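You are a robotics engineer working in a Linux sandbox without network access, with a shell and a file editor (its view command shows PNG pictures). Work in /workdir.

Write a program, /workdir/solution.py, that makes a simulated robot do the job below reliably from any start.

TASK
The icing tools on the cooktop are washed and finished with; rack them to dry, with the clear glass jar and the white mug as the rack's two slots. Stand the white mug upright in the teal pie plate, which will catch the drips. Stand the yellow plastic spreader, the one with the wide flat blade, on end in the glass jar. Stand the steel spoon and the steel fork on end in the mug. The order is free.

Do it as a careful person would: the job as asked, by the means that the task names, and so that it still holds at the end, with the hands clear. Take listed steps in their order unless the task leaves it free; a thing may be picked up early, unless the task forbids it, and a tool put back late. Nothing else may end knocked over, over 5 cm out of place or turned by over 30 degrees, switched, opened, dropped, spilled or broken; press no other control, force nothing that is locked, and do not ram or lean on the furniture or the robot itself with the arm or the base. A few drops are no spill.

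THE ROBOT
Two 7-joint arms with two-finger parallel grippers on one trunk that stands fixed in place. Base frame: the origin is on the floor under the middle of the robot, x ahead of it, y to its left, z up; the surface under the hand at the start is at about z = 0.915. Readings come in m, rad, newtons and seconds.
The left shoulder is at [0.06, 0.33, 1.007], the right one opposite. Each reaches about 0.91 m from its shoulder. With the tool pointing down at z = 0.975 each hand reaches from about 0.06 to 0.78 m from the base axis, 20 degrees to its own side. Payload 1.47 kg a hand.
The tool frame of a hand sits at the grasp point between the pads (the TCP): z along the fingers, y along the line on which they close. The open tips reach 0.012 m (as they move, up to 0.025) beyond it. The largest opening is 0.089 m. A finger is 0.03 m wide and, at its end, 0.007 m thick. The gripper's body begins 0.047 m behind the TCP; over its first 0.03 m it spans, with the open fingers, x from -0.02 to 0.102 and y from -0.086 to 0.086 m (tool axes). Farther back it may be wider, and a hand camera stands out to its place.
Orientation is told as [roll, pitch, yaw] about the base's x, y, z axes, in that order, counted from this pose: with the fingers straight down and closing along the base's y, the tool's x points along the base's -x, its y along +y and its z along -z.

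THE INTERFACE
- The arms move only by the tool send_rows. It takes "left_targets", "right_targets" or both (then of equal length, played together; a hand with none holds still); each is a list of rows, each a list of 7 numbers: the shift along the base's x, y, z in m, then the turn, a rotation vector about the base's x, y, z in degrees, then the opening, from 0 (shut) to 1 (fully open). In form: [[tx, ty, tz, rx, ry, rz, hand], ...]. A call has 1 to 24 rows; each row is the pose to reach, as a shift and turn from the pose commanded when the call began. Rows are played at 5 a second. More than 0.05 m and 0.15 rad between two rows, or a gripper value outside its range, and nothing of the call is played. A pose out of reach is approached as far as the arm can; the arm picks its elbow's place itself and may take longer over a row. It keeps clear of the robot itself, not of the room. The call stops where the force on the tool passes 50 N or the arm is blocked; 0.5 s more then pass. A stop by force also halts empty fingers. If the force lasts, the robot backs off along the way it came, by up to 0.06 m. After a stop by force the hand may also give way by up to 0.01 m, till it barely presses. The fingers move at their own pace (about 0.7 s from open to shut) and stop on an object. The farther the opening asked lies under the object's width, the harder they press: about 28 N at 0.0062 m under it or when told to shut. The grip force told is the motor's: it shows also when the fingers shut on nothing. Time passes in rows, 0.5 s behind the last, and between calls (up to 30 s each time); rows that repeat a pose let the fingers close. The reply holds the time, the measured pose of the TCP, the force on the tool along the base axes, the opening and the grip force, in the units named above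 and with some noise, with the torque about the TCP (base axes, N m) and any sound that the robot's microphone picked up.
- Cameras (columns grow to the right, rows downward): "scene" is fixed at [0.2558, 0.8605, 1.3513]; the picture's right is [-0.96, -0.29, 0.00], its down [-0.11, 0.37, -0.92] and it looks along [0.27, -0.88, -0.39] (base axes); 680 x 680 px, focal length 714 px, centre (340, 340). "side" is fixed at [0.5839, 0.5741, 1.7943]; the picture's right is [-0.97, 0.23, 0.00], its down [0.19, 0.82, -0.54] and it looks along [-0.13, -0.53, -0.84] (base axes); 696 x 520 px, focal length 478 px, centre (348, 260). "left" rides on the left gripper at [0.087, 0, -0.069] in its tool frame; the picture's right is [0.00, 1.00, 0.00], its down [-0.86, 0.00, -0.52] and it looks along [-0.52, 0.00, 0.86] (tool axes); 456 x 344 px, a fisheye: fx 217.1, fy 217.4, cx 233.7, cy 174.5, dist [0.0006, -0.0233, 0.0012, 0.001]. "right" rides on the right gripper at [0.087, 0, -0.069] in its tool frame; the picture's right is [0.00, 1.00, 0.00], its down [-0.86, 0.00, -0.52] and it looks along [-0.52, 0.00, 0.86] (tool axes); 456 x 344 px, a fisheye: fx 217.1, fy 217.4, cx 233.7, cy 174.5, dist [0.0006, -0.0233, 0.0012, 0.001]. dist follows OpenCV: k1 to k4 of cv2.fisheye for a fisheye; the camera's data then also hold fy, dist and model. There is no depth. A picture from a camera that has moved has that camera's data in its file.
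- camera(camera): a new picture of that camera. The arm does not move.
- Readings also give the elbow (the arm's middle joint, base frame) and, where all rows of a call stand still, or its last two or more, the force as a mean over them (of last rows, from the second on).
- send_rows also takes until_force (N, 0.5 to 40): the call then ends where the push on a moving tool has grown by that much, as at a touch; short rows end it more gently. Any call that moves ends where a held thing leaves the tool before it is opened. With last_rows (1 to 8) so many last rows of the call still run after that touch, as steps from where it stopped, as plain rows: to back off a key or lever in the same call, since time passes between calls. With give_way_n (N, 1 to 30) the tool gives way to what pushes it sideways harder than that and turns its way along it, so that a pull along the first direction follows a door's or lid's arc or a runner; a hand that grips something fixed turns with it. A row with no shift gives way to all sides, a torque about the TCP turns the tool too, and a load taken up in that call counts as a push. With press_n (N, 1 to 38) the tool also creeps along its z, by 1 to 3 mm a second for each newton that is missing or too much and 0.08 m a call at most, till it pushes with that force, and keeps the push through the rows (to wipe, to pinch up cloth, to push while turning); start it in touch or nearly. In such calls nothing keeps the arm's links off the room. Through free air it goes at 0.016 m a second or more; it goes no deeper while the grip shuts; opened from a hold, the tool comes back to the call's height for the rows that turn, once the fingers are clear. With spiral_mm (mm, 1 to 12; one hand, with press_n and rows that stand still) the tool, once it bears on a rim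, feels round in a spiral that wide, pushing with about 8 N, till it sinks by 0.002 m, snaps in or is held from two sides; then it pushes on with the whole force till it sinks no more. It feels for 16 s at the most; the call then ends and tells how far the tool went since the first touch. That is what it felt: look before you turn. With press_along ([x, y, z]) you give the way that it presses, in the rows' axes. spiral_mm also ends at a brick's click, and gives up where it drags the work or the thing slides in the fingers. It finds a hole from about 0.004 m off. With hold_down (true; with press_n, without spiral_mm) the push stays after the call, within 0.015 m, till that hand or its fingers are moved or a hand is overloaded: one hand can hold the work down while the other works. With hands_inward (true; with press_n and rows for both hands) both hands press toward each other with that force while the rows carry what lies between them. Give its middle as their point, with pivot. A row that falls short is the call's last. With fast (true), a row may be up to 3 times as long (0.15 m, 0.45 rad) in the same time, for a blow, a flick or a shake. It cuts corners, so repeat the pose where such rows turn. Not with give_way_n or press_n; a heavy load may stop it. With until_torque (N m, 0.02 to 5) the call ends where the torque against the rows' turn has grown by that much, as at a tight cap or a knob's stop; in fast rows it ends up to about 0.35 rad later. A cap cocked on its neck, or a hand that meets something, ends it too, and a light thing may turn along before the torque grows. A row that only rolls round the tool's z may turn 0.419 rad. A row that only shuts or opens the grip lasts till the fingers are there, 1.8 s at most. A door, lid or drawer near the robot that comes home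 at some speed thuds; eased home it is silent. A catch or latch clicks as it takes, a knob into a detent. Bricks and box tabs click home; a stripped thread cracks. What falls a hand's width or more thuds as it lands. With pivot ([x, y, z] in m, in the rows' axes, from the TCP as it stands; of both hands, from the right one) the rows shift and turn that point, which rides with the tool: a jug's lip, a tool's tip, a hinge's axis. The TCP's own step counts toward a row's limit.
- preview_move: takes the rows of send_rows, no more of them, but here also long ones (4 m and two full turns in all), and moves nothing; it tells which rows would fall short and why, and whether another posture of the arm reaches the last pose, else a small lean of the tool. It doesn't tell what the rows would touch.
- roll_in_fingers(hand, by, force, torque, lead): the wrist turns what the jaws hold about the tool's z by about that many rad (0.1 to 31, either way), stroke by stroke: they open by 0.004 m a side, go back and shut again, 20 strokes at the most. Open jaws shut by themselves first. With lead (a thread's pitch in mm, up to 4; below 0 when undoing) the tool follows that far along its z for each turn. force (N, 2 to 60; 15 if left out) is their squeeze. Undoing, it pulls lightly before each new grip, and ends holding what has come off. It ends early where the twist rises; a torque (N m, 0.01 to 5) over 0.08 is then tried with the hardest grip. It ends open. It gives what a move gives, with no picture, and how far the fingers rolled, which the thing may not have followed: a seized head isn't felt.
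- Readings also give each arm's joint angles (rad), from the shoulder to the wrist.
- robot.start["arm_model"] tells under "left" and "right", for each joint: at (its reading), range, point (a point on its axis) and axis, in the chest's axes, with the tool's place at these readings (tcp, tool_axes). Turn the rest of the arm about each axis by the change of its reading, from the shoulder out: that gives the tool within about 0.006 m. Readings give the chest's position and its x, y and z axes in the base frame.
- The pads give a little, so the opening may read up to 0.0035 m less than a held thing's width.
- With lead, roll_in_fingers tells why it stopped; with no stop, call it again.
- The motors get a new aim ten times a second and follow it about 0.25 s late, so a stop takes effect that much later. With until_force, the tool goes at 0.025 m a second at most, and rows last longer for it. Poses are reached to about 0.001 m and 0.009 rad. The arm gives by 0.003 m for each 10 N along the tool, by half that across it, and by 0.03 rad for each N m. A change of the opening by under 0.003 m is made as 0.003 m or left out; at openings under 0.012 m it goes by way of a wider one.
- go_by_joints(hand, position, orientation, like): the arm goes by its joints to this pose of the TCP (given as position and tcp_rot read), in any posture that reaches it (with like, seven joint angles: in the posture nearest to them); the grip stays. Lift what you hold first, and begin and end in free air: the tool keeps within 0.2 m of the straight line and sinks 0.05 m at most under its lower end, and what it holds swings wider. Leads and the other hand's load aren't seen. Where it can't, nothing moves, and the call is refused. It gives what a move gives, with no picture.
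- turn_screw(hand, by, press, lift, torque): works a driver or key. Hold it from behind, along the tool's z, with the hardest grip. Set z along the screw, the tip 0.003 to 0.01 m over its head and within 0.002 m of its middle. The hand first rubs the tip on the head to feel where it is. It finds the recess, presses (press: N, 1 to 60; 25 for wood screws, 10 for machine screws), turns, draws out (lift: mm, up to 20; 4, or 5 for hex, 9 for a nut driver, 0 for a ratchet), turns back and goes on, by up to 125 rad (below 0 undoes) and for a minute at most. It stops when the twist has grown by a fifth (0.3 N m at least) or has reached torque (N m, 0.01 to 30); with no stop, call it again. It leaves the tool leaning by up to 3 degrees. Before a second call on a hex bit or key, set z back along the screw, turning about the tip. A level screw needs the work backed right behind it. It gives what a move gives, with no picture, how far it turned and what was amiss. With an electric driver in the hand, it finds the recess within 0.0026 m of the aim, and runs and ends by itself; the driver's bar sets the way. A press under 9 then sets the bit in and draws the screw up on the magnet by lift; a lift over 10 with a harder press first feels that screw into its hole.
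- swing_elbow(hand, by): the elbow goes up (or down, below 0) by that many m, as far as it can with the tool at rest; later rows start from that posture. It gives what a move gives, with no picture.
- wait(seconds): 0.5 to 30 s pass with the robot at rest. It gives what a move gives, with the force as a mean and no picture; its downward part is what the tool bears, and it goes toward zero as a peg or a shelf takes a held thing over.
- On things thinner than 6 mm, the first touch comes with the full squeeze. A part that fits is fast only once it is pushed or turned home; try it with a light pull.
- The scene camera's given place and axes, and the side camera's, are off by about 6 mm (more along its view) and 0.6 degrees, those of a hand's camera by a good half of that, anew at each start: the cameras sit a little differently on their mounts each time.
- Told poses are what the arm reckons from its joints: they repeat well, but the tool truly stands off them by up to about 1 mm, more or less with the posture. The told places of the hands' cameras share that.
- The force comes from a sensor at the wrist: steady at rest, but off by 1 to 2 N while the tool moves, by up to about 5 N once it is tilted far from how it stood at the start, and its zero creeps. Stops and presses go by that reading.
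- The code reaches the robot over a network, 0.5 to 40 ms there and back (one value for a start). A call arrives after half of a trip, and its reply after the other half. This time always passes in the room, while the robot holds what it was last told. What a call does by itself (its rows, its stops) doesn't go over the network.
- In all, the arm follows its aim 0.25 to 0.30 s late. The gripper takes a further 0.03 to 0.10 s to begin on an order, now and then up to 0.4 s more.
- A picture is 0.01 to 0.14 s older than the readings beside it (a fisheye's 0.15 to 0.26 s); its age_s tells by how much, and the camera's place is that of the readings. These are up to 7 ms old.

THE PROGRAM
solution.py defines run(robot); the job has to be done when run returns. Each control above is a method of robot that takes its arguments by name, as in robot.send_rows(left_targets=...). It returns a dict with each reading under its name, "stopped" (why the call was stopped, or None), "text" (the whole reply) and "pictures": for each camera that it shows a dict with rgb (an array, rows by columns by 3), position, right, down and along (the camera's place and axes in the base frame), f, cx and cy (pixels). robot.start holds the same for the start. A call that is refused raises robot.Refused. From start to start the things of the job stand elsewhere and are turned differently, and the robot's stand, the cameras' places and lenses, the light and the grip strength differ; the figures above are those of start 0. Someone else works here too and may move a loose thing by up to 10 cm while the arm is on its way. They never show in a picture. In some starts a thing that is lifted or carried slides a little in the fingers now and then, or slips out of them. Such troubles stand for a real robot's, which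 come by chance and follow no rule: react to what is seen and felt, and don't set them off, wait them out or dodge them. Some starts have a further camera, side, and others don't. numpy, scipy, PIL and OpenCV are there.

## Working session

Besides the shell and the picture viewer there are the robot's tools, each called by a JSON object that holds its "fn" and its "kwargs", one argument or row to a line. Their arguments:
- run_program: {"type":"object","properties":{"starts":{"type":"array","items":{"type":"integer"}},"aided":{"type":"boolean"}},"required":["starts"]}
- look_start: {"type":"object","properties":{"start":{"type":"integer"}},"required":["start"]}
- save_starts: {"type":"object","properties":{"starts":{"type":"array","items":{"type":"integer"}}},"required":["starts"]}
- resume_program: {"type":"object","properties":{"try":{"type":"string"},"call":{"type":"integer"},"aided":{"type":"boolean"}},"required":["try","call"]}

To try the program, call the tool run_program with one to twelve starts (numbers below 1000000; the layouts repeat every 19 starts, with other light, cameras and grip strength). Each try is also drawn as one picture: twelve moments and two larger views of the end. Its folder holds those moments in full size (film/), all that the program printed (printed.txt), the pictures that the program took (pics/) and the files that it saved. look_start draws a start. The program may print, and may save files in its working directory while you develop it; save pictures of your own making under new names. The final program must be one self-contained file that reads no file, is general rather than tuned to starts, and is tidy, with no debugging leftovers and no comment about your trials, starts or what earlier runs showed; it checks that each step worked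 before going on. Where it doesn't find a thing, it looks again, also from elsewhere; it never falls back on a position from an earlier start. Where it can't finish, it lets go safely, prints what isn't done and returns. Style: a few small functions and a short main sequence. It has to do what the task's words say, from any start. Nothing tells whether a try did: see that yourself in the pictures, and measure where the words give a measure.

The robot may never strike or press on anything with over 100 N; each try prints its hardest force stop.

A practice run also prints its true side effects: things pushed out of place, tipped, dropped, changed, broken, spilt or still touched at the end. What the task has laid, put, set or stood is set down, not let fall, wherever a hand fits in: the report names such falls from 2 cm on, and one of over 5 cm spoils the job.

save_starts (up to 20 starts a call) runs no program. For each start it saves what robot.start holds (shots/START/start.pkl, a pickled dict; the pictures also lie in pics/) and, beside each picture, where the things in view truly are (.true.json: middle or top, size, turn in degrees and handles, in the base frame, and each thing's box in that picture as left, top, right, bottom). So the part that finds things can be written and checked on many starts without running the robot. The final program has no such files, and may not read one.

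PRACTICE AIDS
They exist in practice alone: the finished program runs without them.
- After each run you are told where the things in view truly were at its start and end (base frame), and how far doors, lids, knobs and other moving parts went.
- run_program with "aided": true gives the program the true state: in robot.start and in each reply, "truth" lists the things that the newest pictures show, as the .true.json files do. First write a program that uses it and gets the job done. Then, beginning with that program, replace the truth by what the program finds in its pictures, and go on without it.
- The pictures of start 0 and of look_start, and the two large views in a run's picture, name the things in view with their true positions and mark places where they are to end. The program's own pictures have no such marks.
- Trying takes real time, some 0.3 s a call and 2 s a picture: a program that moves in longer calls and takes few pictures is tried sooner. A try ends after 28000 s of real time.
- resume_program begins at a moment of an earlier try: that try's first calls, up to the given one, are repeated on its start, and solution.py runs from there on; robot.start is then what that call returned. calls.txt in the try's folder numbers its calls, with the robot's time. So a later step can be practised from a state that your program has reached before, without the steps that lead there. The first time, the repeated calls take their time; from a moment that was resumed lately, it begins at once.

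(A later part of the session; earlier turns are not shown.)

View /workdir/viz/o.jpg

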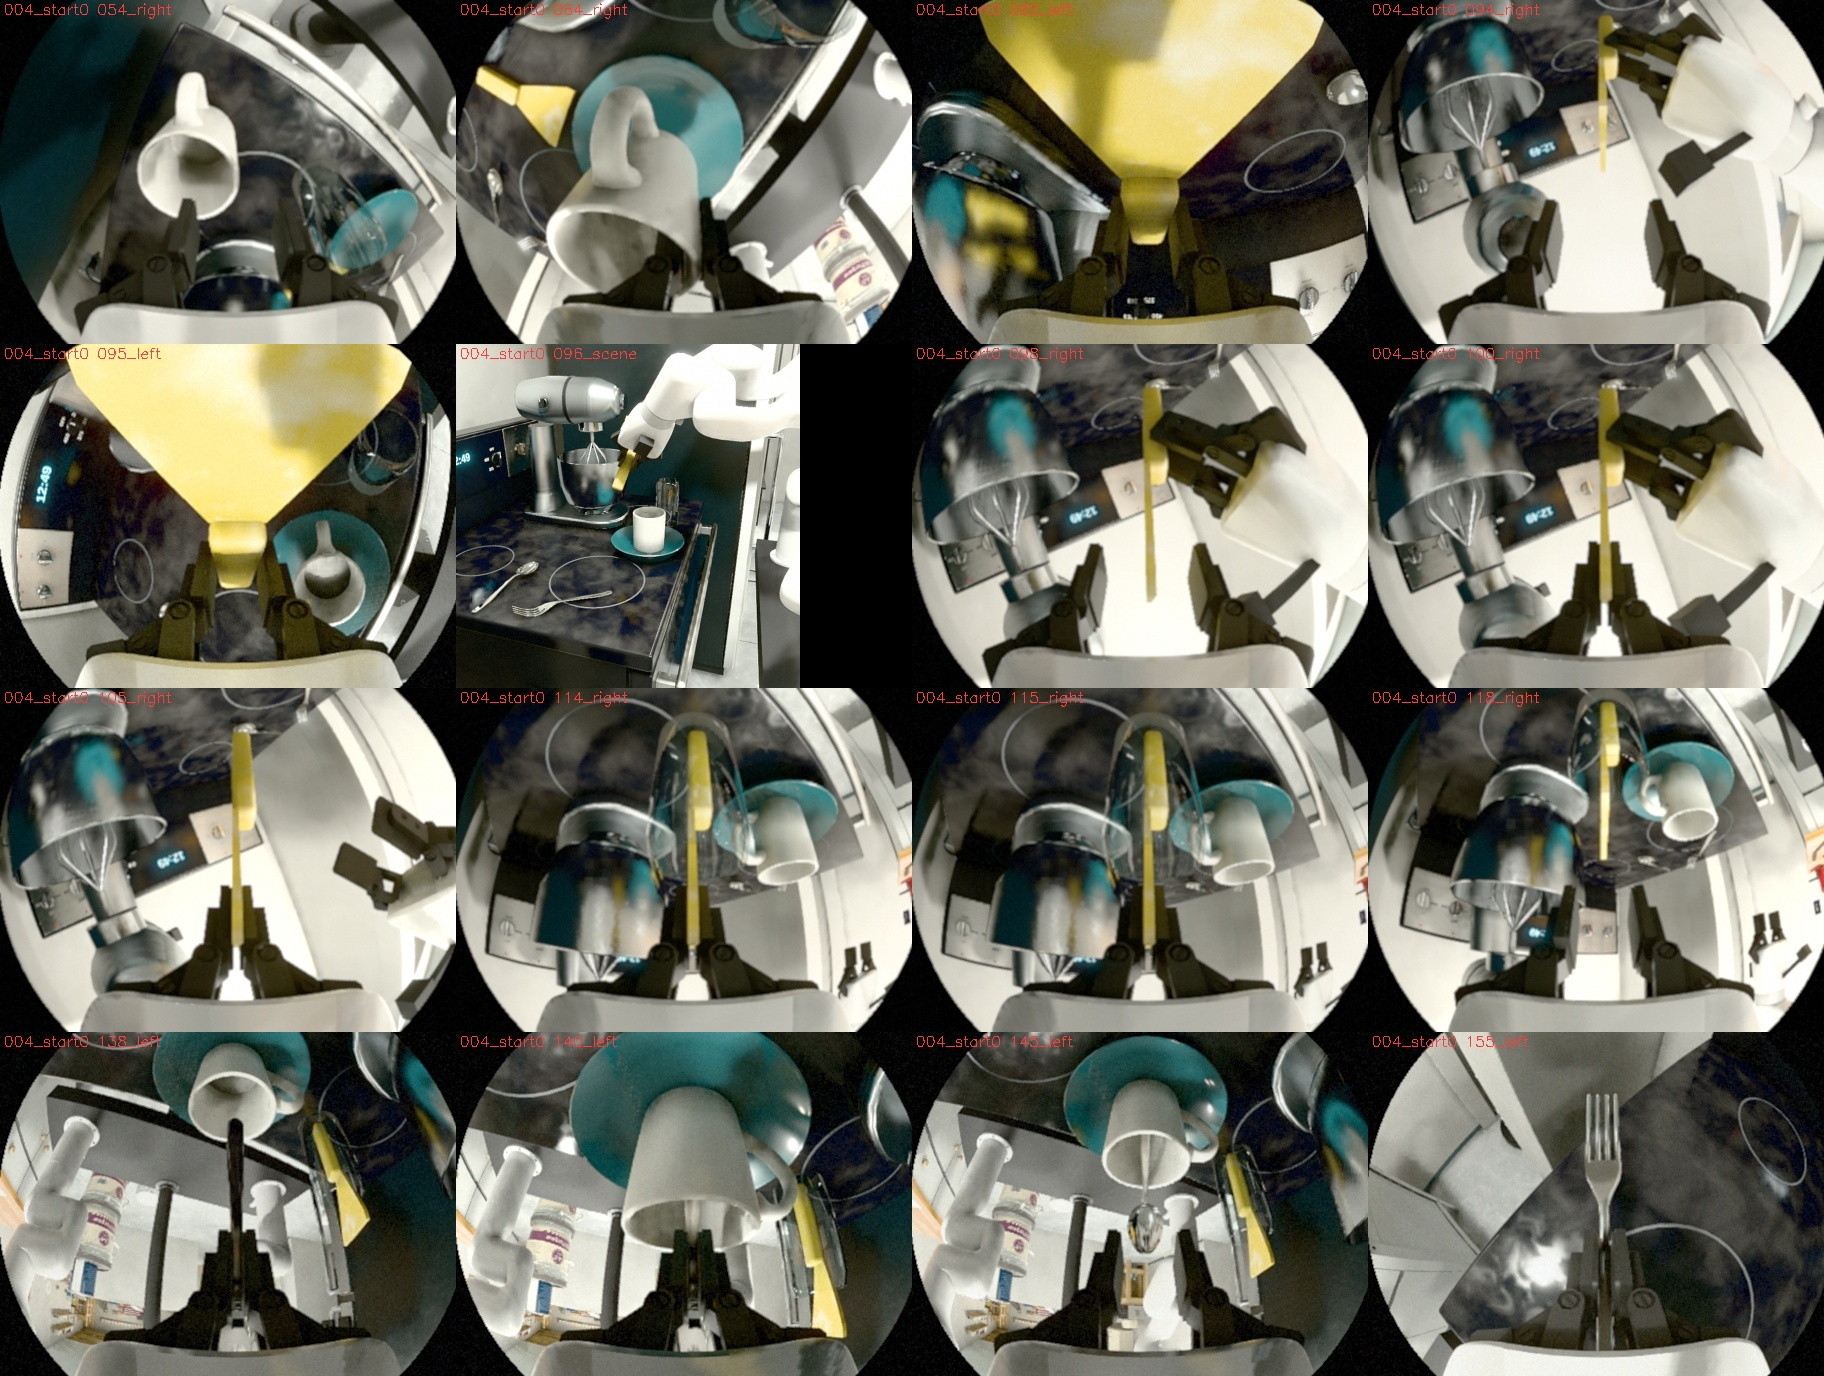

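```bash
cd /workdir && ls && wc -l src/*.py && cat src/a_kin.py src/b_move.py
```

```text
carve.py
dev.py
geo.py
kin.py
ov.py
pics
runs
sheet.py
shots
solution.py
src
start0
t.py
truths.py
viz
   66 src/a_kin.py
  222 src/b_move.py
   59 src/c_see.py
   22 src/e1.py
  140 src/e2.py
   30 src/x_common.py
   11 src/z_log.py
  550 total
import cv2
import numpy as np
from scipy import ndimage
from scipy.optimize import least_squares, minimize
from scipy.spatial.transform import Rotation

# ---------------------------------------------------------------- the arms

UP = np.array([0.0, 0.0, 1.0])
TOOL_DOWN = np.diag([-1.0, 1.0, -1.0])
SHOULDER = {"left": np.array([0.06, 0.33, 1.007]), "right": np.array([0.06, -0.33, 1.007])}
MIRROR = {"left": -1.0, "right": 1.0}
# From each joint to the next, and from the last one to the TCP, with all joints at zero.
LINKS = np.array([[0, 0, 0], [0, 0, 0], [0.0525, 0, 0.293], [-0.0775, 0, 0.3425],
                  [0, 0, 0], [-0.076, 0, 0.097], [0, 0, 0.1498]])
JOINT_LOW = np.array([-3.05, -2.02, -3.05, -0.05, -3.05, -1.65, -3.05])
JOINT_HIGH = np.array([3.05, 2.05, 3.05, 3.15, 3.05, 3.10, 3.05])
# Balls that cover the links: joint, place from that joint (y outward), radius.
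ARM_BALLS = np.array([
    [1, 0, 0, 0, .09], [2, 0, 0, .11, .07], [2, 0, 0, .2, .055], [3, 0, -.025, 0, .057],
    [3, 0, .092, 0, .057], [3, -.042, .085, .047, .05], [3, -.077, .07, .092, .05],
    [3, -.077, 0, .117, .055], [3, -.077, 0, .187, .05], [4, 0, .045, -.105, .04],
    [4, 0, .065, -.055, .035], [4, 0, .05, 0, .05], [5, 0, -.02, 0, .05],
    [5, -.076, 0, 0, .054], [5, -.076, 0, .065, .048]])


def unit(v):
    return v / np.linalg.norm(v, axis=-1, keepdims=True)


def heading(angle):
    return np.stack([np.cos(angle), np.sin(angle), np.zeros_like(angle)], -1)


def apply(rot, v):
    return np.einsum("...ij,...j->...i", rot, v)


def chain(side, q):
    """Axes and places of the seven joints and of the tool, for postures q (n, 7)."""
    rot, place = np.tile(np.eye(3), (len(q), 1, 1)), np.tile(SHOULDER[side], (len(q), 1))
    rots, places = [], []
    for j in range(7):
        a, b = (2, 0) if j % 2 else (0, 1)
        angle = q[:, j, None] * (1 if j % 2 else MIRROR[side])
        c, s, old, rot = np.cos(angle), np.sin(angle), rot, rot.copy()
        rot[..., a], rot[..., b] = c * old[..., a] + s * old[..., b], c * old[..., b] - s * old[..., a]
        rots.append(rot)
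        places.append(place)
        place = place + rot @ LINKS[j]
    return np.stack(rots + [rot * [-1, -1, 1]], 1), np.stack(places + [place], 1)


def solve_joints(side, pos, rot, q, steps=40):
    """Postures nearest to q that reach the tool poses, and whether each does."""
    for _ in range(steps):
        rots, places = chain(side, q)
        turn = Rotation.from_matrix(rot @ rots[:, 7].swapaxes(1, 2)).as_rotvec()
        error = np.concatenate([pos - places[:, 7], 0.3 * turn], 1)
        axes = np.stack([rots[:, j, :, 1] if j % 2 else MIRROR[side] * rots[:, j, :, 2] for j in range(7)], 1)
        jac = np.concatenate([np.cross(axes, places[:, 7:] - places[:, :7]), 0.3 * axes], 2)
        step = (jac @ np.linalg.solve(jac.swapaxes(1, 2) @ jac + 2e-4 * np.eye(6), error[..., None]))[..., 0]
        q = q + step / np.maximum(1, np.abs(step).max(1, keepdims=True) / 0.4)
        q[:, ::2] = (q[:, ::2] + np.pi) % (2 * np.pi) - np.pi
    inside = ((q > JOINT_LOW + 0.08) & (q < JOINT_HIGH - 0.08)).all(1) & (q[:, 3] > 0.42)
    return q, inside & (np.linalg.norm(error, axis=1) < 5e-4)


# ---------------------------------------------------------------- the room

TOP = 0.915


def block(low, high, pad=0.0):
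    """An obstacle: middle, half sizes, radius of its upright edges, padding all round."""
    low, high = np.array(low, float), np.array(high, float)
    return [*(low + high) / 2, *(high - low) / 2, 0.0, pad]


def column(xy, radius, bottom, top):
    return [xy[0], xy[1], (bottom + top) / 2, 0, 0, (top - bottom) / 2, radius, 0.0]


# The fixed things around the cooktop, from the axis of the mixer's bowl.
KITCHEN = np.array([
    block([-.31, -.24, 0], [.37, .52, TOP]),            # range
    block([-.39, -.24, 0], [0, .52, .87]),              # oven handle
    block([.27, -.24, 0], [.40, .52, 1.18]),            # backguard and knobs
    block([.37, -1, 0], [1, 1, 3]),                     # wall
    block([-.05, .61, 0], [1, 1, 3]),                   # pillar
    block([-.505, -1.2, 0], [.4, -.40, 2]),             # fridge
    block([-.556, -.43, 0], [-.5, -.397, 2]),           # fridge handles
    [.055, 0, .93, .075, 0, .017, .09, 0],              # mixer foot
    column([0, 0], .085, TOP, 1.0),                     # mixer bowl
    column([0, 0], .104, 1.0, 1.11),
    column([.17, 0], .045, TOP, 1.2),                   # mixer post
    block([-.025, 0, 1.258], [.15, 0, 1.258], .07),     # mixer head
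    block([-.09, -.01, 1.25], [0, .01, 1.27], .018),
    block([.095, 0, 1.25], [.115, .08, 1.27], .012),    # speed dial
    column([0, 0], .035, 1.1, 1.2)])                    # whisk
ROBOT_STAND = np.array([column([-.1, 0], .04, 0, 3), block([-.2, -.5, 0], [.2, .5, .75])])


def gaps(balls, radii, shapes):
    """The least gap between any ball and any shape, for each set of balls (n, m, 3)."""
    least = np.full(len(balls), np.inf)
    for shape in shapes:
        out = np.abs(balls - shape[:3]) - shape[3:6]
        flat = np.hypot(out[..., 0].clip(0), out[..., 1].clip(0)) - shape[6]
        gap = np.hypot(flat.clip(0), out[..., 2].clip(0)) + np.maximum(flat, out[..., 2]).clip(None, 0)
        least = np.minimum(least, (gap - shape[7] - radii).min(1))
    return least


def hand_balls(width):
    """Balls in the tool frame that cover the gripper, its camera and, last, its two fingers."""
    body = [[0, 0, -.155, .046], [-.04, 0, -.098, .031], [.092, 0, -.074, .022], [.06, 0, -.103, .018]]
    pairs = [[0, .018, -.115, .04], [0, .022, -.075, .032], [0, .04 + width * .3, -.052, .02]]
    fingers = [[0, .01 + width / 2, -.02, .016], [0, .004 + width / 2, .008, .015]]
    return np.array(body + [[x, s * y, z, r] for x, y, z, r in pairs + fingers for s in (1, -1)])


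# ---------------------------------------------------------------- moving

FULL_WIDTH = 0.089


class Trouble(Exception):
    """A step did not work as planned."""


class Arm:
    """One arm: its commanded pose, what it holds, and moves that keep it off the room."""

    def __init__(self, robot, side, room):
        self.robot, self.side, self.room = robot, side, room
        self.width, self.load = FULL_WIDTH, np.zeros((0, 4))
        self.rng = np.random.default_rng(0)
        self.read(robot.start, settled=False)

    def read(self, reply, settled):
        self.q = np.array(reply[self.side + "_joint angles"])
        self.gap = reply[self.side + "_finger_gap"]
        self.force = np.array(reply[self.side + "_contact_force"])
        self.at = np.array(reply[self.side + "_position"])
        self.axes = Rotation.from_euler("xyz", reply[self.side + "_tcp_rot"]).as_matrix() @ TOOL_DOWN
        if not settled:
            self.pos, self.rot = self.at, self.axes

    def balls(self, q, width=None, load=None):
        """Places (n, m, 3) and radii of the balls that cover arm, hand and load."""
        rots, places = chain(self.side, q)
        joints = ARM_BALLS[:, 0].astype(int)
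        tool = np.vstack([hand_balls(self.gap if width is None else width), self.load if load is None else load])
        links = places[:, joints] + apply(rots[:, joints], ARM_BALLS[:, 1:4] * [1, -MIRROR[self.side], 1])
        hand = places[:, 7:] + tool[:, :3] @ rots[:, 7].swapaxes(1, 2)
        return np.concatenate([links, hand], 1), np.concatenate([ARM_BALLS[:, 4], tool[:, 3]])

    def clearance(self, q, width=None, load=None, skip=()):
        """How far the postures keep from everything; fingers and load may touch the things in skip."""
        balls, radii = self.balls(q, width, load)
        body = len(ARM_BALLS) + len(hand_balls(0)) - 4
        own = [[*balls_of, 0, 0, 0, 0, r] for balls_of, r in [(SHOULDER[self.side] - k * UP, .07) for k in (0, .1)]]
        least = np.minimum(gaps(balls, radii, self.room.shapes(self.side, skip)),
                           gaps(balls[:, 9:], radii[9:], np.array(own)))
        return np.minimum(least, gaps(balls[:, :body], radii[:body], self.room.only(skip)))

    def clear_between(self, a, b, margins):
        """Whether the straight ways by joints from postures a to b (n, 7) keep their margins."""
        clear = np.ones(len(a), bool)
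        steps = int(np.abs(b - a).max() / 0.05) + 2
        for part in np.array_split(self.rng.permutation(np.linspace(0, 1, steps)), 6):
            if clear.any() and len(part):
                q = (a[clear, None] + (b - a)[clear, None] * part[:, None]).reshape(-1, 7)
                clear[clear] = (self.clearance(q) >= margins(q)).reshape(-1, len(part)).all(1)
        return clear

    def route(self, goal):
        """Postures that lead from here to the goal, by up to two turning points."""
        ends = np.array([self.q, goal])
        tight = self.clearance(ends) - 0.002

        def margins(q):
            away = np.linalg.norm(q[:, None] - ends, axis=2)
            return (tight + 0.04 * away).min(1).clip(None, 0.025)

        if self.clear_between(ends[:1], ends[1:], margins)[0]:
            return [goal]
        for spread in (0.25, 0.45, 0.7):
            share = self.rng.uniform(-0.2, 1.2, (500, 1)).clip(0, 1)
            via = self.q + share * (goal - self.q) + self.rng.normal(0, spread, (500, 7))
            via = via.clip(JOINT_LOW + 0.1, JOINT_HIGH - 0.1)
            via = via[(self.clearance(via) > 0.03) & (via[:, 3] > 0.45)]
            first, last = (via[self.clear_between(np.tile(end, (len(via), 1)), via, margins)] for end in ends)
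            if not len(first) or not len(last):
                continue
            i, j = np.indices((len(first), len(last))).reshape(2, -1)
            a, b = first[i], last[j]
            best = np.argsort(self.length(ends[:1], a) + self.length(a, b) + self.length(b, ends[1:]))[:400]
            good = best[self.clear_between(a[best], b[best], margins)]
            if len(good):
                return [a[good[0]], b[good[0]], goal]
        return None

    @staticmethod
    def length(a, b):
        return np.linalg.norm((a - b) * [1.2, 1.5, 1, 1.2, 0.7, 0.7, 0.4], axis=-1)

    def go(self, goal):
        """Travel by joints to a posture."""
        way = self.route(goal)
        if way is None:
            raise Trouble("no clear way")
        for corner in way:
            pieces = int(np.ceil((np.abs(corner - self.q).max() - 0.01) / 0.9))
            for q in np.linspace(self.q, corner, pieces + 1)[1:]:
                rots, places = chain(self.side, q[None])
                pos, rot = places[0, 7], rots[0, 7]
                angles = Rotation.from_matrix(rot @ TOOL_DOWN).as_euler("xyz")
                try:
                    reply = self.robot.go_by_joints(hand=self.side, position=pos.tolist(),
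                                                    orientation=angles.tolist(), like=q.tolist())
                except self.robot.Refused as refusal:
                    raise Trouble(str(refusal))
                self.pos, self.rot = pos, rot
                self.read(reply, settled=not reply["stopped"])
                log("go", self.side, reply, np.abs(self.q - q).max())
                if reply["stopped"]:
                    raise Trouble(reply["stopped"])

    def line(self, pos=None, rot=None, width=None, step=0.02, hold=0, **stops):
        """Move straight; tells why the move was stopped, if it was."""
        pos, rot = self.pos if pos is None else pos, self.rot if rot is None else rot
        self.width = self.width if width is None else width
        shift, turn = pos - self.pos, Rotation.from_matrix(rot @ self.rot.T).as_rotvec()
        count = int(min(24 - hold, max(np.linalg.norm(shift) / step, np.linalg.norm(turn) / 0.1) + 1))
        shares = np.minimum(np.arange(1, count + hold + 1) / count, 1)
        rows = [[*(s * shift), *np.degrees(s * turn), self.width / FULL_WIDTH] for s in shares]
        reply = self.robot.send_rows(**{self.side + "_targets": rows}, **stops)
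        self.pos, self.rot = pos, rot
        self.read(reply, settled=not reply["stopped"])
        log("line", self.side, reply)
        return reply["stopped"]

    def look(self):
        return self.robot.camera(camera=self.side)["pictures"][self.side]

    def postures(self, pos, rot, tries=6):
        """Postures that reach the poses (n, 3) and (n, 3, 3), and which pose each is for."""
        which = np.repeat(np.arange(len(pos)), tries)
        toward = pos[which] - SHOULDER[self.side]
        swivel = self.rng.normal(0, 0.6, len(which))
        seeds = np.tile([0, 0.3, 0, 1.4, 0, 1.2, 0], (len(which), 1)).astype(float)
        seeds[:, 0] = MIRROR[self.side] * np.arctan2(toward[:, 1], toward[:, 0]) - swivel
        seeds[:, 2] = swivel
        seeds[:, 4:] += self.rng.normal(0, [0.8, 0.3, 2.0], (len(which), 3))
        seeds[::tries] = self.q
        q, ok = solve_joints(self.side, pos[which], rot[which], seeds)
        return q[ok], which[ok]

    def slide(self, q, shift, steps=4, **how):
        """Where straight moves from the postures q end, and their least clearance on the way."""
        rots, places = chain(self.side, q)
        least = self.clearance(q, **how)
        for share in np.linspace(0, 1, steps + 1)[1:]:
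            q, ok = solve_joints(self.side, places[:, 7] + share * shift, rots[:, 7], q, 6)
            least = np.where(ok, np.minimum(least, self.clearance(q, **how)), -1)
        return q, least


class Room:
    """What the arms have to keep off: the kitchen, the loose things and each other."""

    def __init__(self, origin):
        self.origin = np.array([*origin, 0.0])
        kitchen = KITCHEN + np.r_[self.origin, np.zeros(5)]
        self.things = {"top": kitchen[:1]}
        self.fixed = np.vstack([kitchen[1:], ROBOT_STAND])
        self.arms = {}

    def only(self, names):
        return [shape for name in names for shape in self.things.get(name, [])]

    def shapes(self, side, skip):
        other = self.arms["left" if side == "right" else "right"]
        balls, radii = other.balls(other.q[None])
        arm = np.c_[balls[0], np.zeros((len(radii), 4)), radii + 0.015]
        return np.vstack([self.fixed, arm, *self.only(set(self.things) - set(skip))])
```

```bash
cd /workdir && cat src/c_see.py src/z_log.py src/x_common.py src/e2.py; cat dev.py geo.py truths.py sheet.py
```

```text
# ---------------------------------------------------------------- seeing

# The burner rings that the mixer does not hide: middle (from the bowl's axis) and radius.
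RINGS = np.array([[-0.136, 0.323, 0.103], [0.161, 0.322, 0.073], [-0.137, -0.057, 0.088]])


def project(view, points):
    """Pixel (column, row) of each point in a picture."""
    offset = points - view["position"]
    x, y, z = offset @ view["right"], offset @ view["down"], offset @ view["along"]
    if view.get("model") == "fisheye":
        side = np.hypot(x, y) + 1e-9
        angle = np.arctan2(side, z)
        scale = angle * np.polyval([*view["dist"][::-1], 1], angle ** 2) / side
    else:
        scale = 1 / z.clip(1e-3)
    return np.stack([view["cx"] + view["f"] * x * scale, view["cy"] + view.get("fy", view["f"]) * y * scale], -1)


def sample(view, image, points, outside=0.0):
    """The values of an image made from a picture, at the points."""
    pixels = project(view, points).astype(np.float32)
    flat = pixels.reshape(-1, pixels.shape[-2], 2)
    values = cv2.remap(image, flat, None, cv2.INTER_LINEAR, borderValue=(outside,) * 4)
    return values.reshape(pixels.shape[:-1] + image.shape[2:])


def grid(low, high, step, z):
    """Points (rows along x, columns along y) on a level plane."""
    x, y = np.meshgrid(np.arange(low[0], high[0], step), np.arange(low[1], high[1], step), indexing="ij")
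    return np.stack([x, y, np.full_like(x, z)], -1)


def brightness(view):
    return np.sqrt(cv2.cvtColor(view["rgb"], cv2.COLOR_RGB2GRAY).astype(np.float32) / 255)


def circle(radius, z, count=48):
    return radius * heading(np.linspace(0, 2 * np.pi, count, endpoint=False)) + z * UP


def find_cooktop(views):
    """Where the kitchen stands, from the burner rings; None if they are not seen."""
    step = 0.002
    points = grid((0.1, -0.7), (1.3, 0.7), step, TOP)
    lines = 0
    for view in views:
        thin = cv2.morphologyEx(brightness(view), cv2.MORPH_TOPHAT, np.ones((5, 5)))
        lines = lines + sample(view, thin.clip(0, 0.08), points)
    lines = cv2.GaussianBlur(lines, (0, 0), 1) - cv2.GaussianBlur(lines, (0, 0), 5)
    stencil = np.zeros((451, 451), np.float32)
    for x, y, radius in RINGS / step:
        cv2.circle(stencil, (round(y) + 225, round(x) + 225), round(radius), 1.0)
    score = cv2.filter2D(lines, -1, stencil / stencil.sum(), borderType=cv2.BORDER_CONSTANT)
    best = np.unravel_index(score.argmax(), score.shape)
    rival = score[np.linalg.norm(points - points[best], axis=2) > 0.03].max()
    return points[best][:2], score[best], rival


import builtins
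def print(*a, **k):
    with open("log.txt", "a") as f: builtins.print(*a, file=f)

def log(kind, side, reply, *more):
    std = ("time", "left_", "right_", "chest", "left joints allow", "right joints allow", "stopped in", "truth")
    extra = [l[:150] for l in reply["text"].split("\n") if not l.startswith(std)]
    print(f"  [{reply['time']:.1f}] {kind} {side[0]}", reply[side + "_position"], "F", reply[side + "_contact_force"],
          "gap", reply[side + "_finger_gap"], reply[side + "_finger_force"], *[round(float(m), 3) for m in more], (reply["stopped"] or "")[:90].replace("the force on the tool changed by as much as was asked","TOUCH"), extra or "")


def tool_axes(yaw, tilt, roll=0.0):
    yaw, tilt, roll = np.broadcast_arrays(np.atleast_1d(yaw), tilt, roll)
    return Rotation.from_euler("ZXY", np.stack([yaw, roll, -tilt], -1)).as_matrix() @ TOOL_DOWN

def T(reply_or_start):
    return {t['name']: t for t in reply_or_start['truth']}

def setup(robot):
    t = T(robot.start)
    b = t['mixing bowl']['centre'][:2] if 'mixing bowl' in t else [0.815, -0.1]
    room = Room(b)
    L, R = Arm(robot, 'left', room), Arm(robot, 'right', room)
    room.arms = {'left': L, 'right': R}
    room.things['jar'] = [column(t['glass jar']['centre'], .035, TOP, 1.05)]
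    room.things['mug'] = [column(t['mug']['centre'], .06, TOP, 1.01)]
    room.things['plate'] = [column(t['pie plate']['centre'], .092, TOP, .945)]
    return t, room, L, R

def goto(arm, pos, rot, shift=None, **how):
    pos = np.array(pos, float).reshape(-1, 3); rot = np.array(rot).reshape(-1, 3, 3)
    q, w = arm.postures(pos, rot, 60)
    c = arm.clearance(q)
    if shift is not None:
        c = np.minimum(c, arm.slide(q, np.array(shift), **how)[1])
    cost = arm.length(q, arm.q) - 60 * c.clip(None, .03)
    i = cost.argmin(); print('goto', pos[w[i]], len(q), 'clear', c[i].round(3), q[i].round(2))
    if c[i] < 0.003: raise Trouble('tight')
    arm.go(q[i])

rad = np.radians

def reach(width):
    return np.interp(width, [0.015, 0.03, 0.05, 0.07, 0.089], [0.0254, 0.025, 0.023, 0.0187, 0.0124])

def mesh(*axes):
    return [a.ravel() for a in np.meshgrid(*axes, indexing="ij")]

def approach(arm, pos, rot, back, cost, **how):
    q, which = arm.postures(pos, rot)
    if not len(q): raise Trouble('out of reach')
    back = np.broadcast_to(back, pos.shape)
    q, least = arm.slide(q, back[which], **how)
    total = cost[which] + 0.3 * arm.length(q, arm.q) + 200 * (0.02 - least).clip(0)
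    for i in np.argsort(total)[:3]:
        print('approach', which[i], 'clear %.3f cost %.2f' % (least[i], cost[which[i]]), q[i].round(2))
        if least[i] < 0.005: break
        try:
            arm.go(q[i]); return which[i]
        except Trouble as e: print('trouble', e)
    raise Trouble('no approach')

def tru(arm, name):
    r = arm.robot.camera(camera=arm.side); t = T(r).get(name)
    if t is None: t = T(arm.robot.camera(camera='scene')).get(name)
    print('   truth', name, t and {k: v for k, v in t.items() if k in ('centre', 'yaw', 'tilt', 'foot_top_z')}, t and (arm.axes.T @ (t['centre'] - arm.at)).round(4))
    return t

def do_mug(R, room, t):
    m = tru(R, 'mug') or t['mug']; a = rad(m['yaw']); c = np.array(m['centre']) - 0.018 * heading(a); c[2] = 0
    room.things['mug'] = [column(c, .04, TOP, 1.01), column(c + .055 * heading(a), .022, TOP, 1.0)]
    yaw, tilt, side = mesh(rad(np.arange(0, 360, 15)), rad([0, 15, 30, -15]), [1, -1])
    rot = tool_axes(yaw, tilt); out = side[:, None] * rot[:, :, 1]
    pos = c + 0.037 * out + 0.995 * UP
    cost = 10 * (out @ heading(a) > 0.7) + np.abs(tilt)
    i = approach(R, pos, rot, 0.08 * UP, cost, width=.045, skip=['mug'])
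    R.line(width=.045); tru(R, 'mug')
    R.line(pos[i], until_force=4); R.line(width=0, hold=2)
    foot = rot[i].T @ (c + TOP * UP - pos[i]); up = rot[i].T @ UP
    del room.things['mug']
    R.line(pos[i] + .06 * UP, hold=2); tru(R, 'mug')
    R.load = np.array([[*(foot + up * z), .052] for z in (.03, .07)])
    p = np.array([*t['pie plate']['centre'][:2], .922])
    yaw = rad(np.arange(0, 360, 15)); rots = Rotation.from_euler('z', yaw).as_matrix() @ rot[i]
    pos = p - rots @ foot
    i = approach(R, pos + .03 * UP, rots, .04 * UP, 0 * yaw, skip=['plate', 'top'])
    tru(R, 'mug'); R.line(pos[i] - .01 * UP, until_force=5); print('expected', pos[i])
    R.line(width=.04, hold=2); R.load = np.zeros((0, 4)); R.line(pos[i] + .09 * UP); m = tru(R, 'mug')
    room.things['mug'] = [column(p, .04, TOP, 1.017), column(p + .055 * heading(rad(m['yaw'])), .022, TOP, 1.0)]
    return p

def do_spreader(L, R, room, t):
    s = t['plastic spreader']; a = rad(s['yaw']); c = np.array([*s['centre'][:2], TOP])
    S = Rotation.from_euler('z', a).as_matrix()
    tilt, ps, al, flip = mesh(rad([0, 15, -15, 30, -30]), rad([0, 20, -20]), [-.04, -.025], [0, 1])
    rot = tool_axes(a + np.pi * (1 - flip) + ps, tilt)
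    pos = c + al[:, None] * heading(a) - rot[:, :, 2] * .02; pos[:, 2] = TOP + .001 + .0252 * np.cos(tilt) + .015 * np.abs(np.sin(tilt))
    i = approach(L, pos, rot, .09 * UP, np.abs(tilt) + 3 * np.abs(ps) + .3 * flip + 10 * (al + .04), width=.055, skip=['top'])
    L.line(width=.055); tru(L, 'plastic spreader')
    L.line(pos[i], until_force=3); L.line(width=0, hold=2)
    S = Rotation.from_euler('z', a + ps[i]).as_matrix(); c = c + al[i] * (heading(a) - heading(a + ps[i]))
    hp, hr = rot[i].T @ (c - pos[i]), rot[i].T @ S      # spreader in the left tool
    L.line(pos[i] + .07 * UP, hold=2); tru(L, 'plastic spreader')
    BALLS = np.array([[-.08, 0, .008, .018], [-.05, 0, .008, .018], [-.02, 0, .008, .018], [.015, 0, .003, .02], [.045, 0, 0, .028], [.075, .025, 0, .02], [.075, -.025, 0, .02]])
    L.load = np.c_[hp + BALLS[:, :3] @ hr.T, BALLS[:, 3]]
    # right grasp in the spreader frame
    al = rad(35); n = 700; rng = L.rng
    flip = rng.choice([1, -1], n)
    z = np.stack([-np.cos(al) + 0 * flip, flip * np.sin(al), 0 * flip], -1); x = np.stack([-np.sin(al) + 0 * flip, -flip * np.cos(al), 0 * flip], -1)
    G = np.stack([x, np.cross(z, x), z], -1); gp = np.array([.086, 0, .001]) + np.outer(flip, [0, -.008, 0])
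    rr = tool_axes(rng.uniform(-.3, 1.6, n), rng.uniform(0, 1.5, n), rng.normal(0, .5, n))
    Sw = rr @ G.swapaxes(1, 2); cw = room.origin + rng.uniform([-.27, .1, 1.06], [-.12, .3, 1.22], (n, 3))
    rp = cw + apply(Sw, gp); lr = Sw @ hr.T; lp = cw - apply(lr, hp)
    ql, wl = L.postures(lp, lr, 4); qr, wr = R.postures(rp, rr, 4)
    arms = room.arms; oq = (L.q, R.q); L.q = np.array([-1.5, 0, 0, 1., 0, 1, 0]); R.q = np.array([-1.5, -.8, 0, 1., 0, 1, 0])
    cl = L.slide(ql, -.08 * lr[wl, :, 2], 1)[1]; qs, cr = R.slide(qr, .07 * Sw[wr, :, 0], 1, width=.05); L.q, R.q = oq
    i, j = np.nonzero((wl[:, None] == wr) & (cl[:, None] > .025) & (cr > .025))
    bl, rl = L.balls(ql[i], .05, np.zeros((0, 4))); br, r2 = R.balls(qr[j], .05)
    apart = (np.linalg.norm(bl[:, :, None] - br[:, None], axis=-1) - rl[:, None] - r2).min((1, 2))
    cost = L.length(ql[i], L.q) + R.length(qs[j], R.q) + 5 * cw[wl[i], 2] + 100 * (.06 - apart).clip(0)
    k = cost.argmin(); w = wl[i[k]]; print('handover', len(i), cost[k], apart[k], cw[w], Sw[w][:, 0], Sw[w][:, 2])
    L.go(ql[i[k]]); R.line(width=.05); R.go(qs[j[k]]); tru(R, 'plastic spreader'); L.look(); R.robot.camera(camera='scene')
    R.line(rp[w], until_force=4); R.look(); R.line(width=0, hold=3); R.look(); L.line(width=.055, hold=2); L.load = np.zeros((0, 4))
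    L.line(lp[w] - .09 * lr[w][:, 2]); tru(L, 'plastic spreader'); tru(R, 'plastic spreader')
    hp, hr = -G[w].T @ gp[w], G[w].T
    R.load = np.c_[hp + BALLS[:, :3] @ hr.T, BALLS[:, 3]]
    goto(L, room.origin + [-.25, .42, 1.15], tool_axes(.5, 0))
    jar = np.array([*t['glass jar']['centre'][:2], .919])
    yaw = rad(np.arange(-90, 120, 10)); rot = tool_axes(yaw, al); pos = jar - rot @ (hp + hr @ [-.09, 0, .008])
    i = approach(R, pos, rot, .155 * UP, 0 * yaw, skip=['jar', 'top'])
    tru(R, 'plastic spreader'); R.line(pos[i] - .01 * UP, until_force=2.5); print('expected', pos[i]); tru(R, 'plastic spreader'); tru(R, 'glass jar')
    R.line(width=.03, hold=2); R.load = np.zeros((0, 4)); R.line(R.pos + .07 * UP); tru(R, 'plastic spreader')
    room.things['jar'] = [column(jar, .045, TOP, 1.11)]
    goto(R, room.origin + [-.33, -.12, 1.22], tool_axes(.3, 0))

def do_steel(L, room, t, name, mug, ends=(0, 1), avoid=None):
    s = t[name]; a = rad(s['yaw']); c = np.array([*s['centre'][:2], TOP]); half = s['size'][0] / 2
    th, ps, end = mesh(rad([20, 30, 45, 55]), rad([0, 15, -15, 30, -30, 45, -45]), ends)
    f = a + end * np.pi; rot = tool_axes(f + np.pi + ps, -th); al = np.where(end, .005, .012)
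    at = c - al[:, None] * heading(f)
    pos = at - rot @ [0, 0, .02]; pos[:, 2] = TOP + .001 + .0252 * np.cos(th) + .015 * np.sin(th); pos += (.012 * np.cos(th) * np.cos(2 * th) + .005)[:, None] * 0
    i = approach(L, pos, rot, .07 * UP, np.abs(ps) * 2 + np.abs(th - rad(45)) + .5 * end, width=.05, skip=['top'])
    print(name, 'th', np.degrees(th[i]), 'ps', np.degrees(ps[i]), 'end', end[i])
    L.line(width=.04 + .02 * abs(ps[i])); tru(L, name); L.line(pos[i], until_force=3); L.line(width=0, hold=2)
    d = heading(f[i] + ps[i]); foot = rot[i].T @ (at[i] + (al[i] + half) * d + (.003 if end[i] else .014) * UP - pos[i]); axis = rot[i].T @ d
    L.line(pos[i] + .06 * UP, hold=2); tru(L, name)
    L.load = np.array([[*(foot - axis * k), .02] for k in np.linspace(.015, .18, 6)])
    yaw = rad(np.arange(-150, 90, 10)); lean = rad(15); rots = tool_axes(yaw, np.pi / 2 - th[i] - lean)
    pos = mug - .008 * heading(yaw) - rots @ foot
    cost = 0 * yaw if avoid is None else 3 * np.abs(np.abs(yaw - avoid) - .8)
    i = approach(L, pos, rots, .12 * UP, cost, skip=['mug', 'plate', 'top'])
    tru(L, name); L.line(pos[i] - .01 * UP, until_force=2.5); print('expected', pos[i], np.degrees(yaw[i])); tru(L, name)
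    L.line(width=.03, hold=3); L.load = np.zeros((0, 4)); tru(L, name); L.line(L.pos - .07 * L.rot[:, 2] + .02 * UP); tru(L, name)
    room.things[name] = [column(mug + k * heading(yaw[i]), .03, TOP, 1.11) for k in (.03, .06, .09)]
    L.line(L.pos + .04 * UP)
    return yaw[i]

def survey(L, R, room):
    o = room.origin
    for arm, p, yaw, tilt in ((L, [-.22, .33, 1.16], .3, 0), (R, [-.26, -.05, 1.16], .2, 0), (R, [-.22, -.19, 1.13], .3, 0), (L, [-.03, .33, 1.12], .3, 0),
                              (L, [.05, .27, 1.08], -.3, .3), (R, [-.25, .05, 1.13], -.5, .1), (L, [-.2, .2, 1.08], -1.2, .3)):
        if arm is L and p[1] == .2: goto(R, o + [-.33, -.14, 1.22], tool_axes(.3, 0))
        try:
            goto(arm, o + p, tool_axes(yaw, tilt)); arm.look()
        except Trouble as e: print('survey', e)
    goto(L, o + [-.22, .4, 1.16], tool_axes(.3, 0))

def run(robot):
    t, room, L, R = setup(robot)
    try:
        survey(L, R, room)
        mug = do_mug(R, room, t)
        goto(R, room.origin + [-.33, -.1, 1.2], tool_axes(.3, 0))
        do_spreader(L, R, room, t)
        y = do_steel(L, room, t, 'spoon', mug)
        do_steel(L, room, t, 'fork', mug, avoid=y)
        goto(L, room.origin + [-.22, .3, 1.22], tool_axes(-.6, 0)); L.look()
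    except Trouble as e:
        print('TROUBLE', e); builtins.print('TROUBLE', e)
import glob,sys,time
for f in sorted(glob.glob('/workdir/src/[a-d]_*.py')): exec(compile(open(f).read(),f,'exec'))
from geo import start,gam,save,loadpic,hit
from truths import truth,origin
np.set_printoptions(precision=4,suppress=True,linewidth=160)
import numpy as np,cv2,pickle,json
def project(c,P):
    d=np.asarray(P,float)-c['position']
    x,y,z=d@np.asarray(c['right']),d@np.asarray(c['down']),d@np.asarray(c['along'])
    if c.get('model')=='fisheye':
        r=np.hypot(x,y)+1e-12; t=np.arctan2(r,z); k=c['dist']; t2=t*t
        s=t*(1+t2*(k[0]+t2*(k[1]+t2*(k[2]+t2*k[3]))))/r
        return np.stack([c['cx']+c['f']*x*s,c['cy']+c['fy']*y*s],-1)
    z=np.maximum(z,1e-3)
    return np.stack([c['cx']+c['f']*x/z,c['cy']+c.get('fy',c['f'])*y/z],-1)
def ray(c,u,v):
    x=(np.asarray(u,float)-c['cx'])/c['f']; y=(np.asarray(v,float)-c['cy'])/c.get('fy',c['f'])
    if c.get('model')=='fisheye':
        rd=np.hypot(x,y)+1e-12; t=rd.copy(); k=c['dist']
        for _ in range(10):
            t2=t*t; t=rd/(1+t2*(k[0]+t2*(k[1]+t2*(k[2]+t2*k[3]))))
        x,y,z=x/rd*np.sin(t),y/rd*np.sin(t),np.cos(t)
    else: z=np.ones_like(x)
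    d=x[...,None]*np.asarray(c['right'])+y[...,None]*np.asarray(c['down'])+z[...,None]*np.asarray(c['along'])
    return d/np.linalg.norm(d,axis=-1,keepdims=True)
def hit(c,u,v,val,ax=2):
    d=ray(c,u,v); p=np.asarray(c['position'])
    return p+d*((val-p[ax])/d[...,ax])[...,None]
def ortho(c,x0,x1,y0,y1,z,res):
    xs=np.arange(x1,x0,-res); ys=np.arange(y1,y0,-res)
    X,Y=np.meshgrid(xs,ys,indexing='ij')
    uv=project(c,np.stack([X,Y,np.full_like(X,z)],-1)).astype(np.float32)
    return cv2.remap(c['rgb'],uv[...,0],uv[...,1],cv2.INTER_LINEAR)
def start(s): return pickle.load(open(f'/workdir/shots/{s}/start.pkl','rb'))
def gam(im,g=0.5): return (255*(im/255.)**g).astype(np.uint8)
def save(n,im): cv2.imwrite(n,im[:,:,::-1] if im.ndim==3 else im)
def loadpic(p):
    p=p[:-4] if p.endswith('.png') else p
    c=json.load(open(p+'.json'))
    for k in ('position','right','down','along','dist'):
        if k in c: c[k]=np.array(c[k])
    c['rgb']=cv2.imread(p+'.png')[:,:,::-1].copy(); return c
import json,glob,pickle,sys
def truth(s):
    T={}
    for f in sorted(glob.glob(f'shots/{s}/pics/*.true.json')):
        for t in json.load(open(f))['things']:
            T.setdefault(t['name'],t)
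    return T
if __name__=='__main__':
  for s in range(20):
    T=truth(s); d=pickle.load(open(f'shots/{s}/start.pkl','rb'))
    print('==',s,list(d['pictures']),d['left_position'],d['right_position'],d['chest position'], d['pictures']['scene']['position'])
    for n,t in T.items():
        if 'mixer' in n and 'head' not in n: continue
        print('   ',n,t.get('centre',t.get('top')),t.get('size'),t.get('yaw'),t.get('foot_top_z'),t.get('handles'))
def origin(s):
    import numpy as np
    T=truth(s%19); return np.array(T['mixing bowl']['centre'][:2] if 'mixing bowl' in T else [0.815,-0.1])
import sys,glob
from geo import *
def sheet(files,cols=4,size=(456,344),g=.7,out='viz/o.jpg'):
    ims=[]
    for f in files:
        im=cv2.imread(f)[:,:,::-1]; k=min(size[0]/im.shape[1],size[1]/im.shape[0]); im=cv2.resize(gam(im,g),None,fx=k,fy=k,interpolation=cv2.INTER_AREA if k<1 else cv2.INTER_CUBIC)[:size[1],:size[0]]
        im=np.pad(im,((0,size[1]-im.shape[0]),(0,size[0]-im.shape[1]),(0,0))); cv2.putText(im,f.split('/')[1][:12]+' '+f.split('/')[-1][:-4],(3,14),0,.5,(255,60,60),1); ims.append(im)
    while len(ims)%cols: ims.append(0*ims[0])
    save(out,np.vstack([np.hstack(ims[i:i+cols]) for i in range(0,len(ims),cols)]))
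if __name__=='__main__':
    d=glob.glob('runs/'+sys.argv[1]+'*')[0]; fs=sorted(glob.glob(d+'/pics/*.png'))
    sheet([fs[int(i)] for i in sys.argv[2:]])
```

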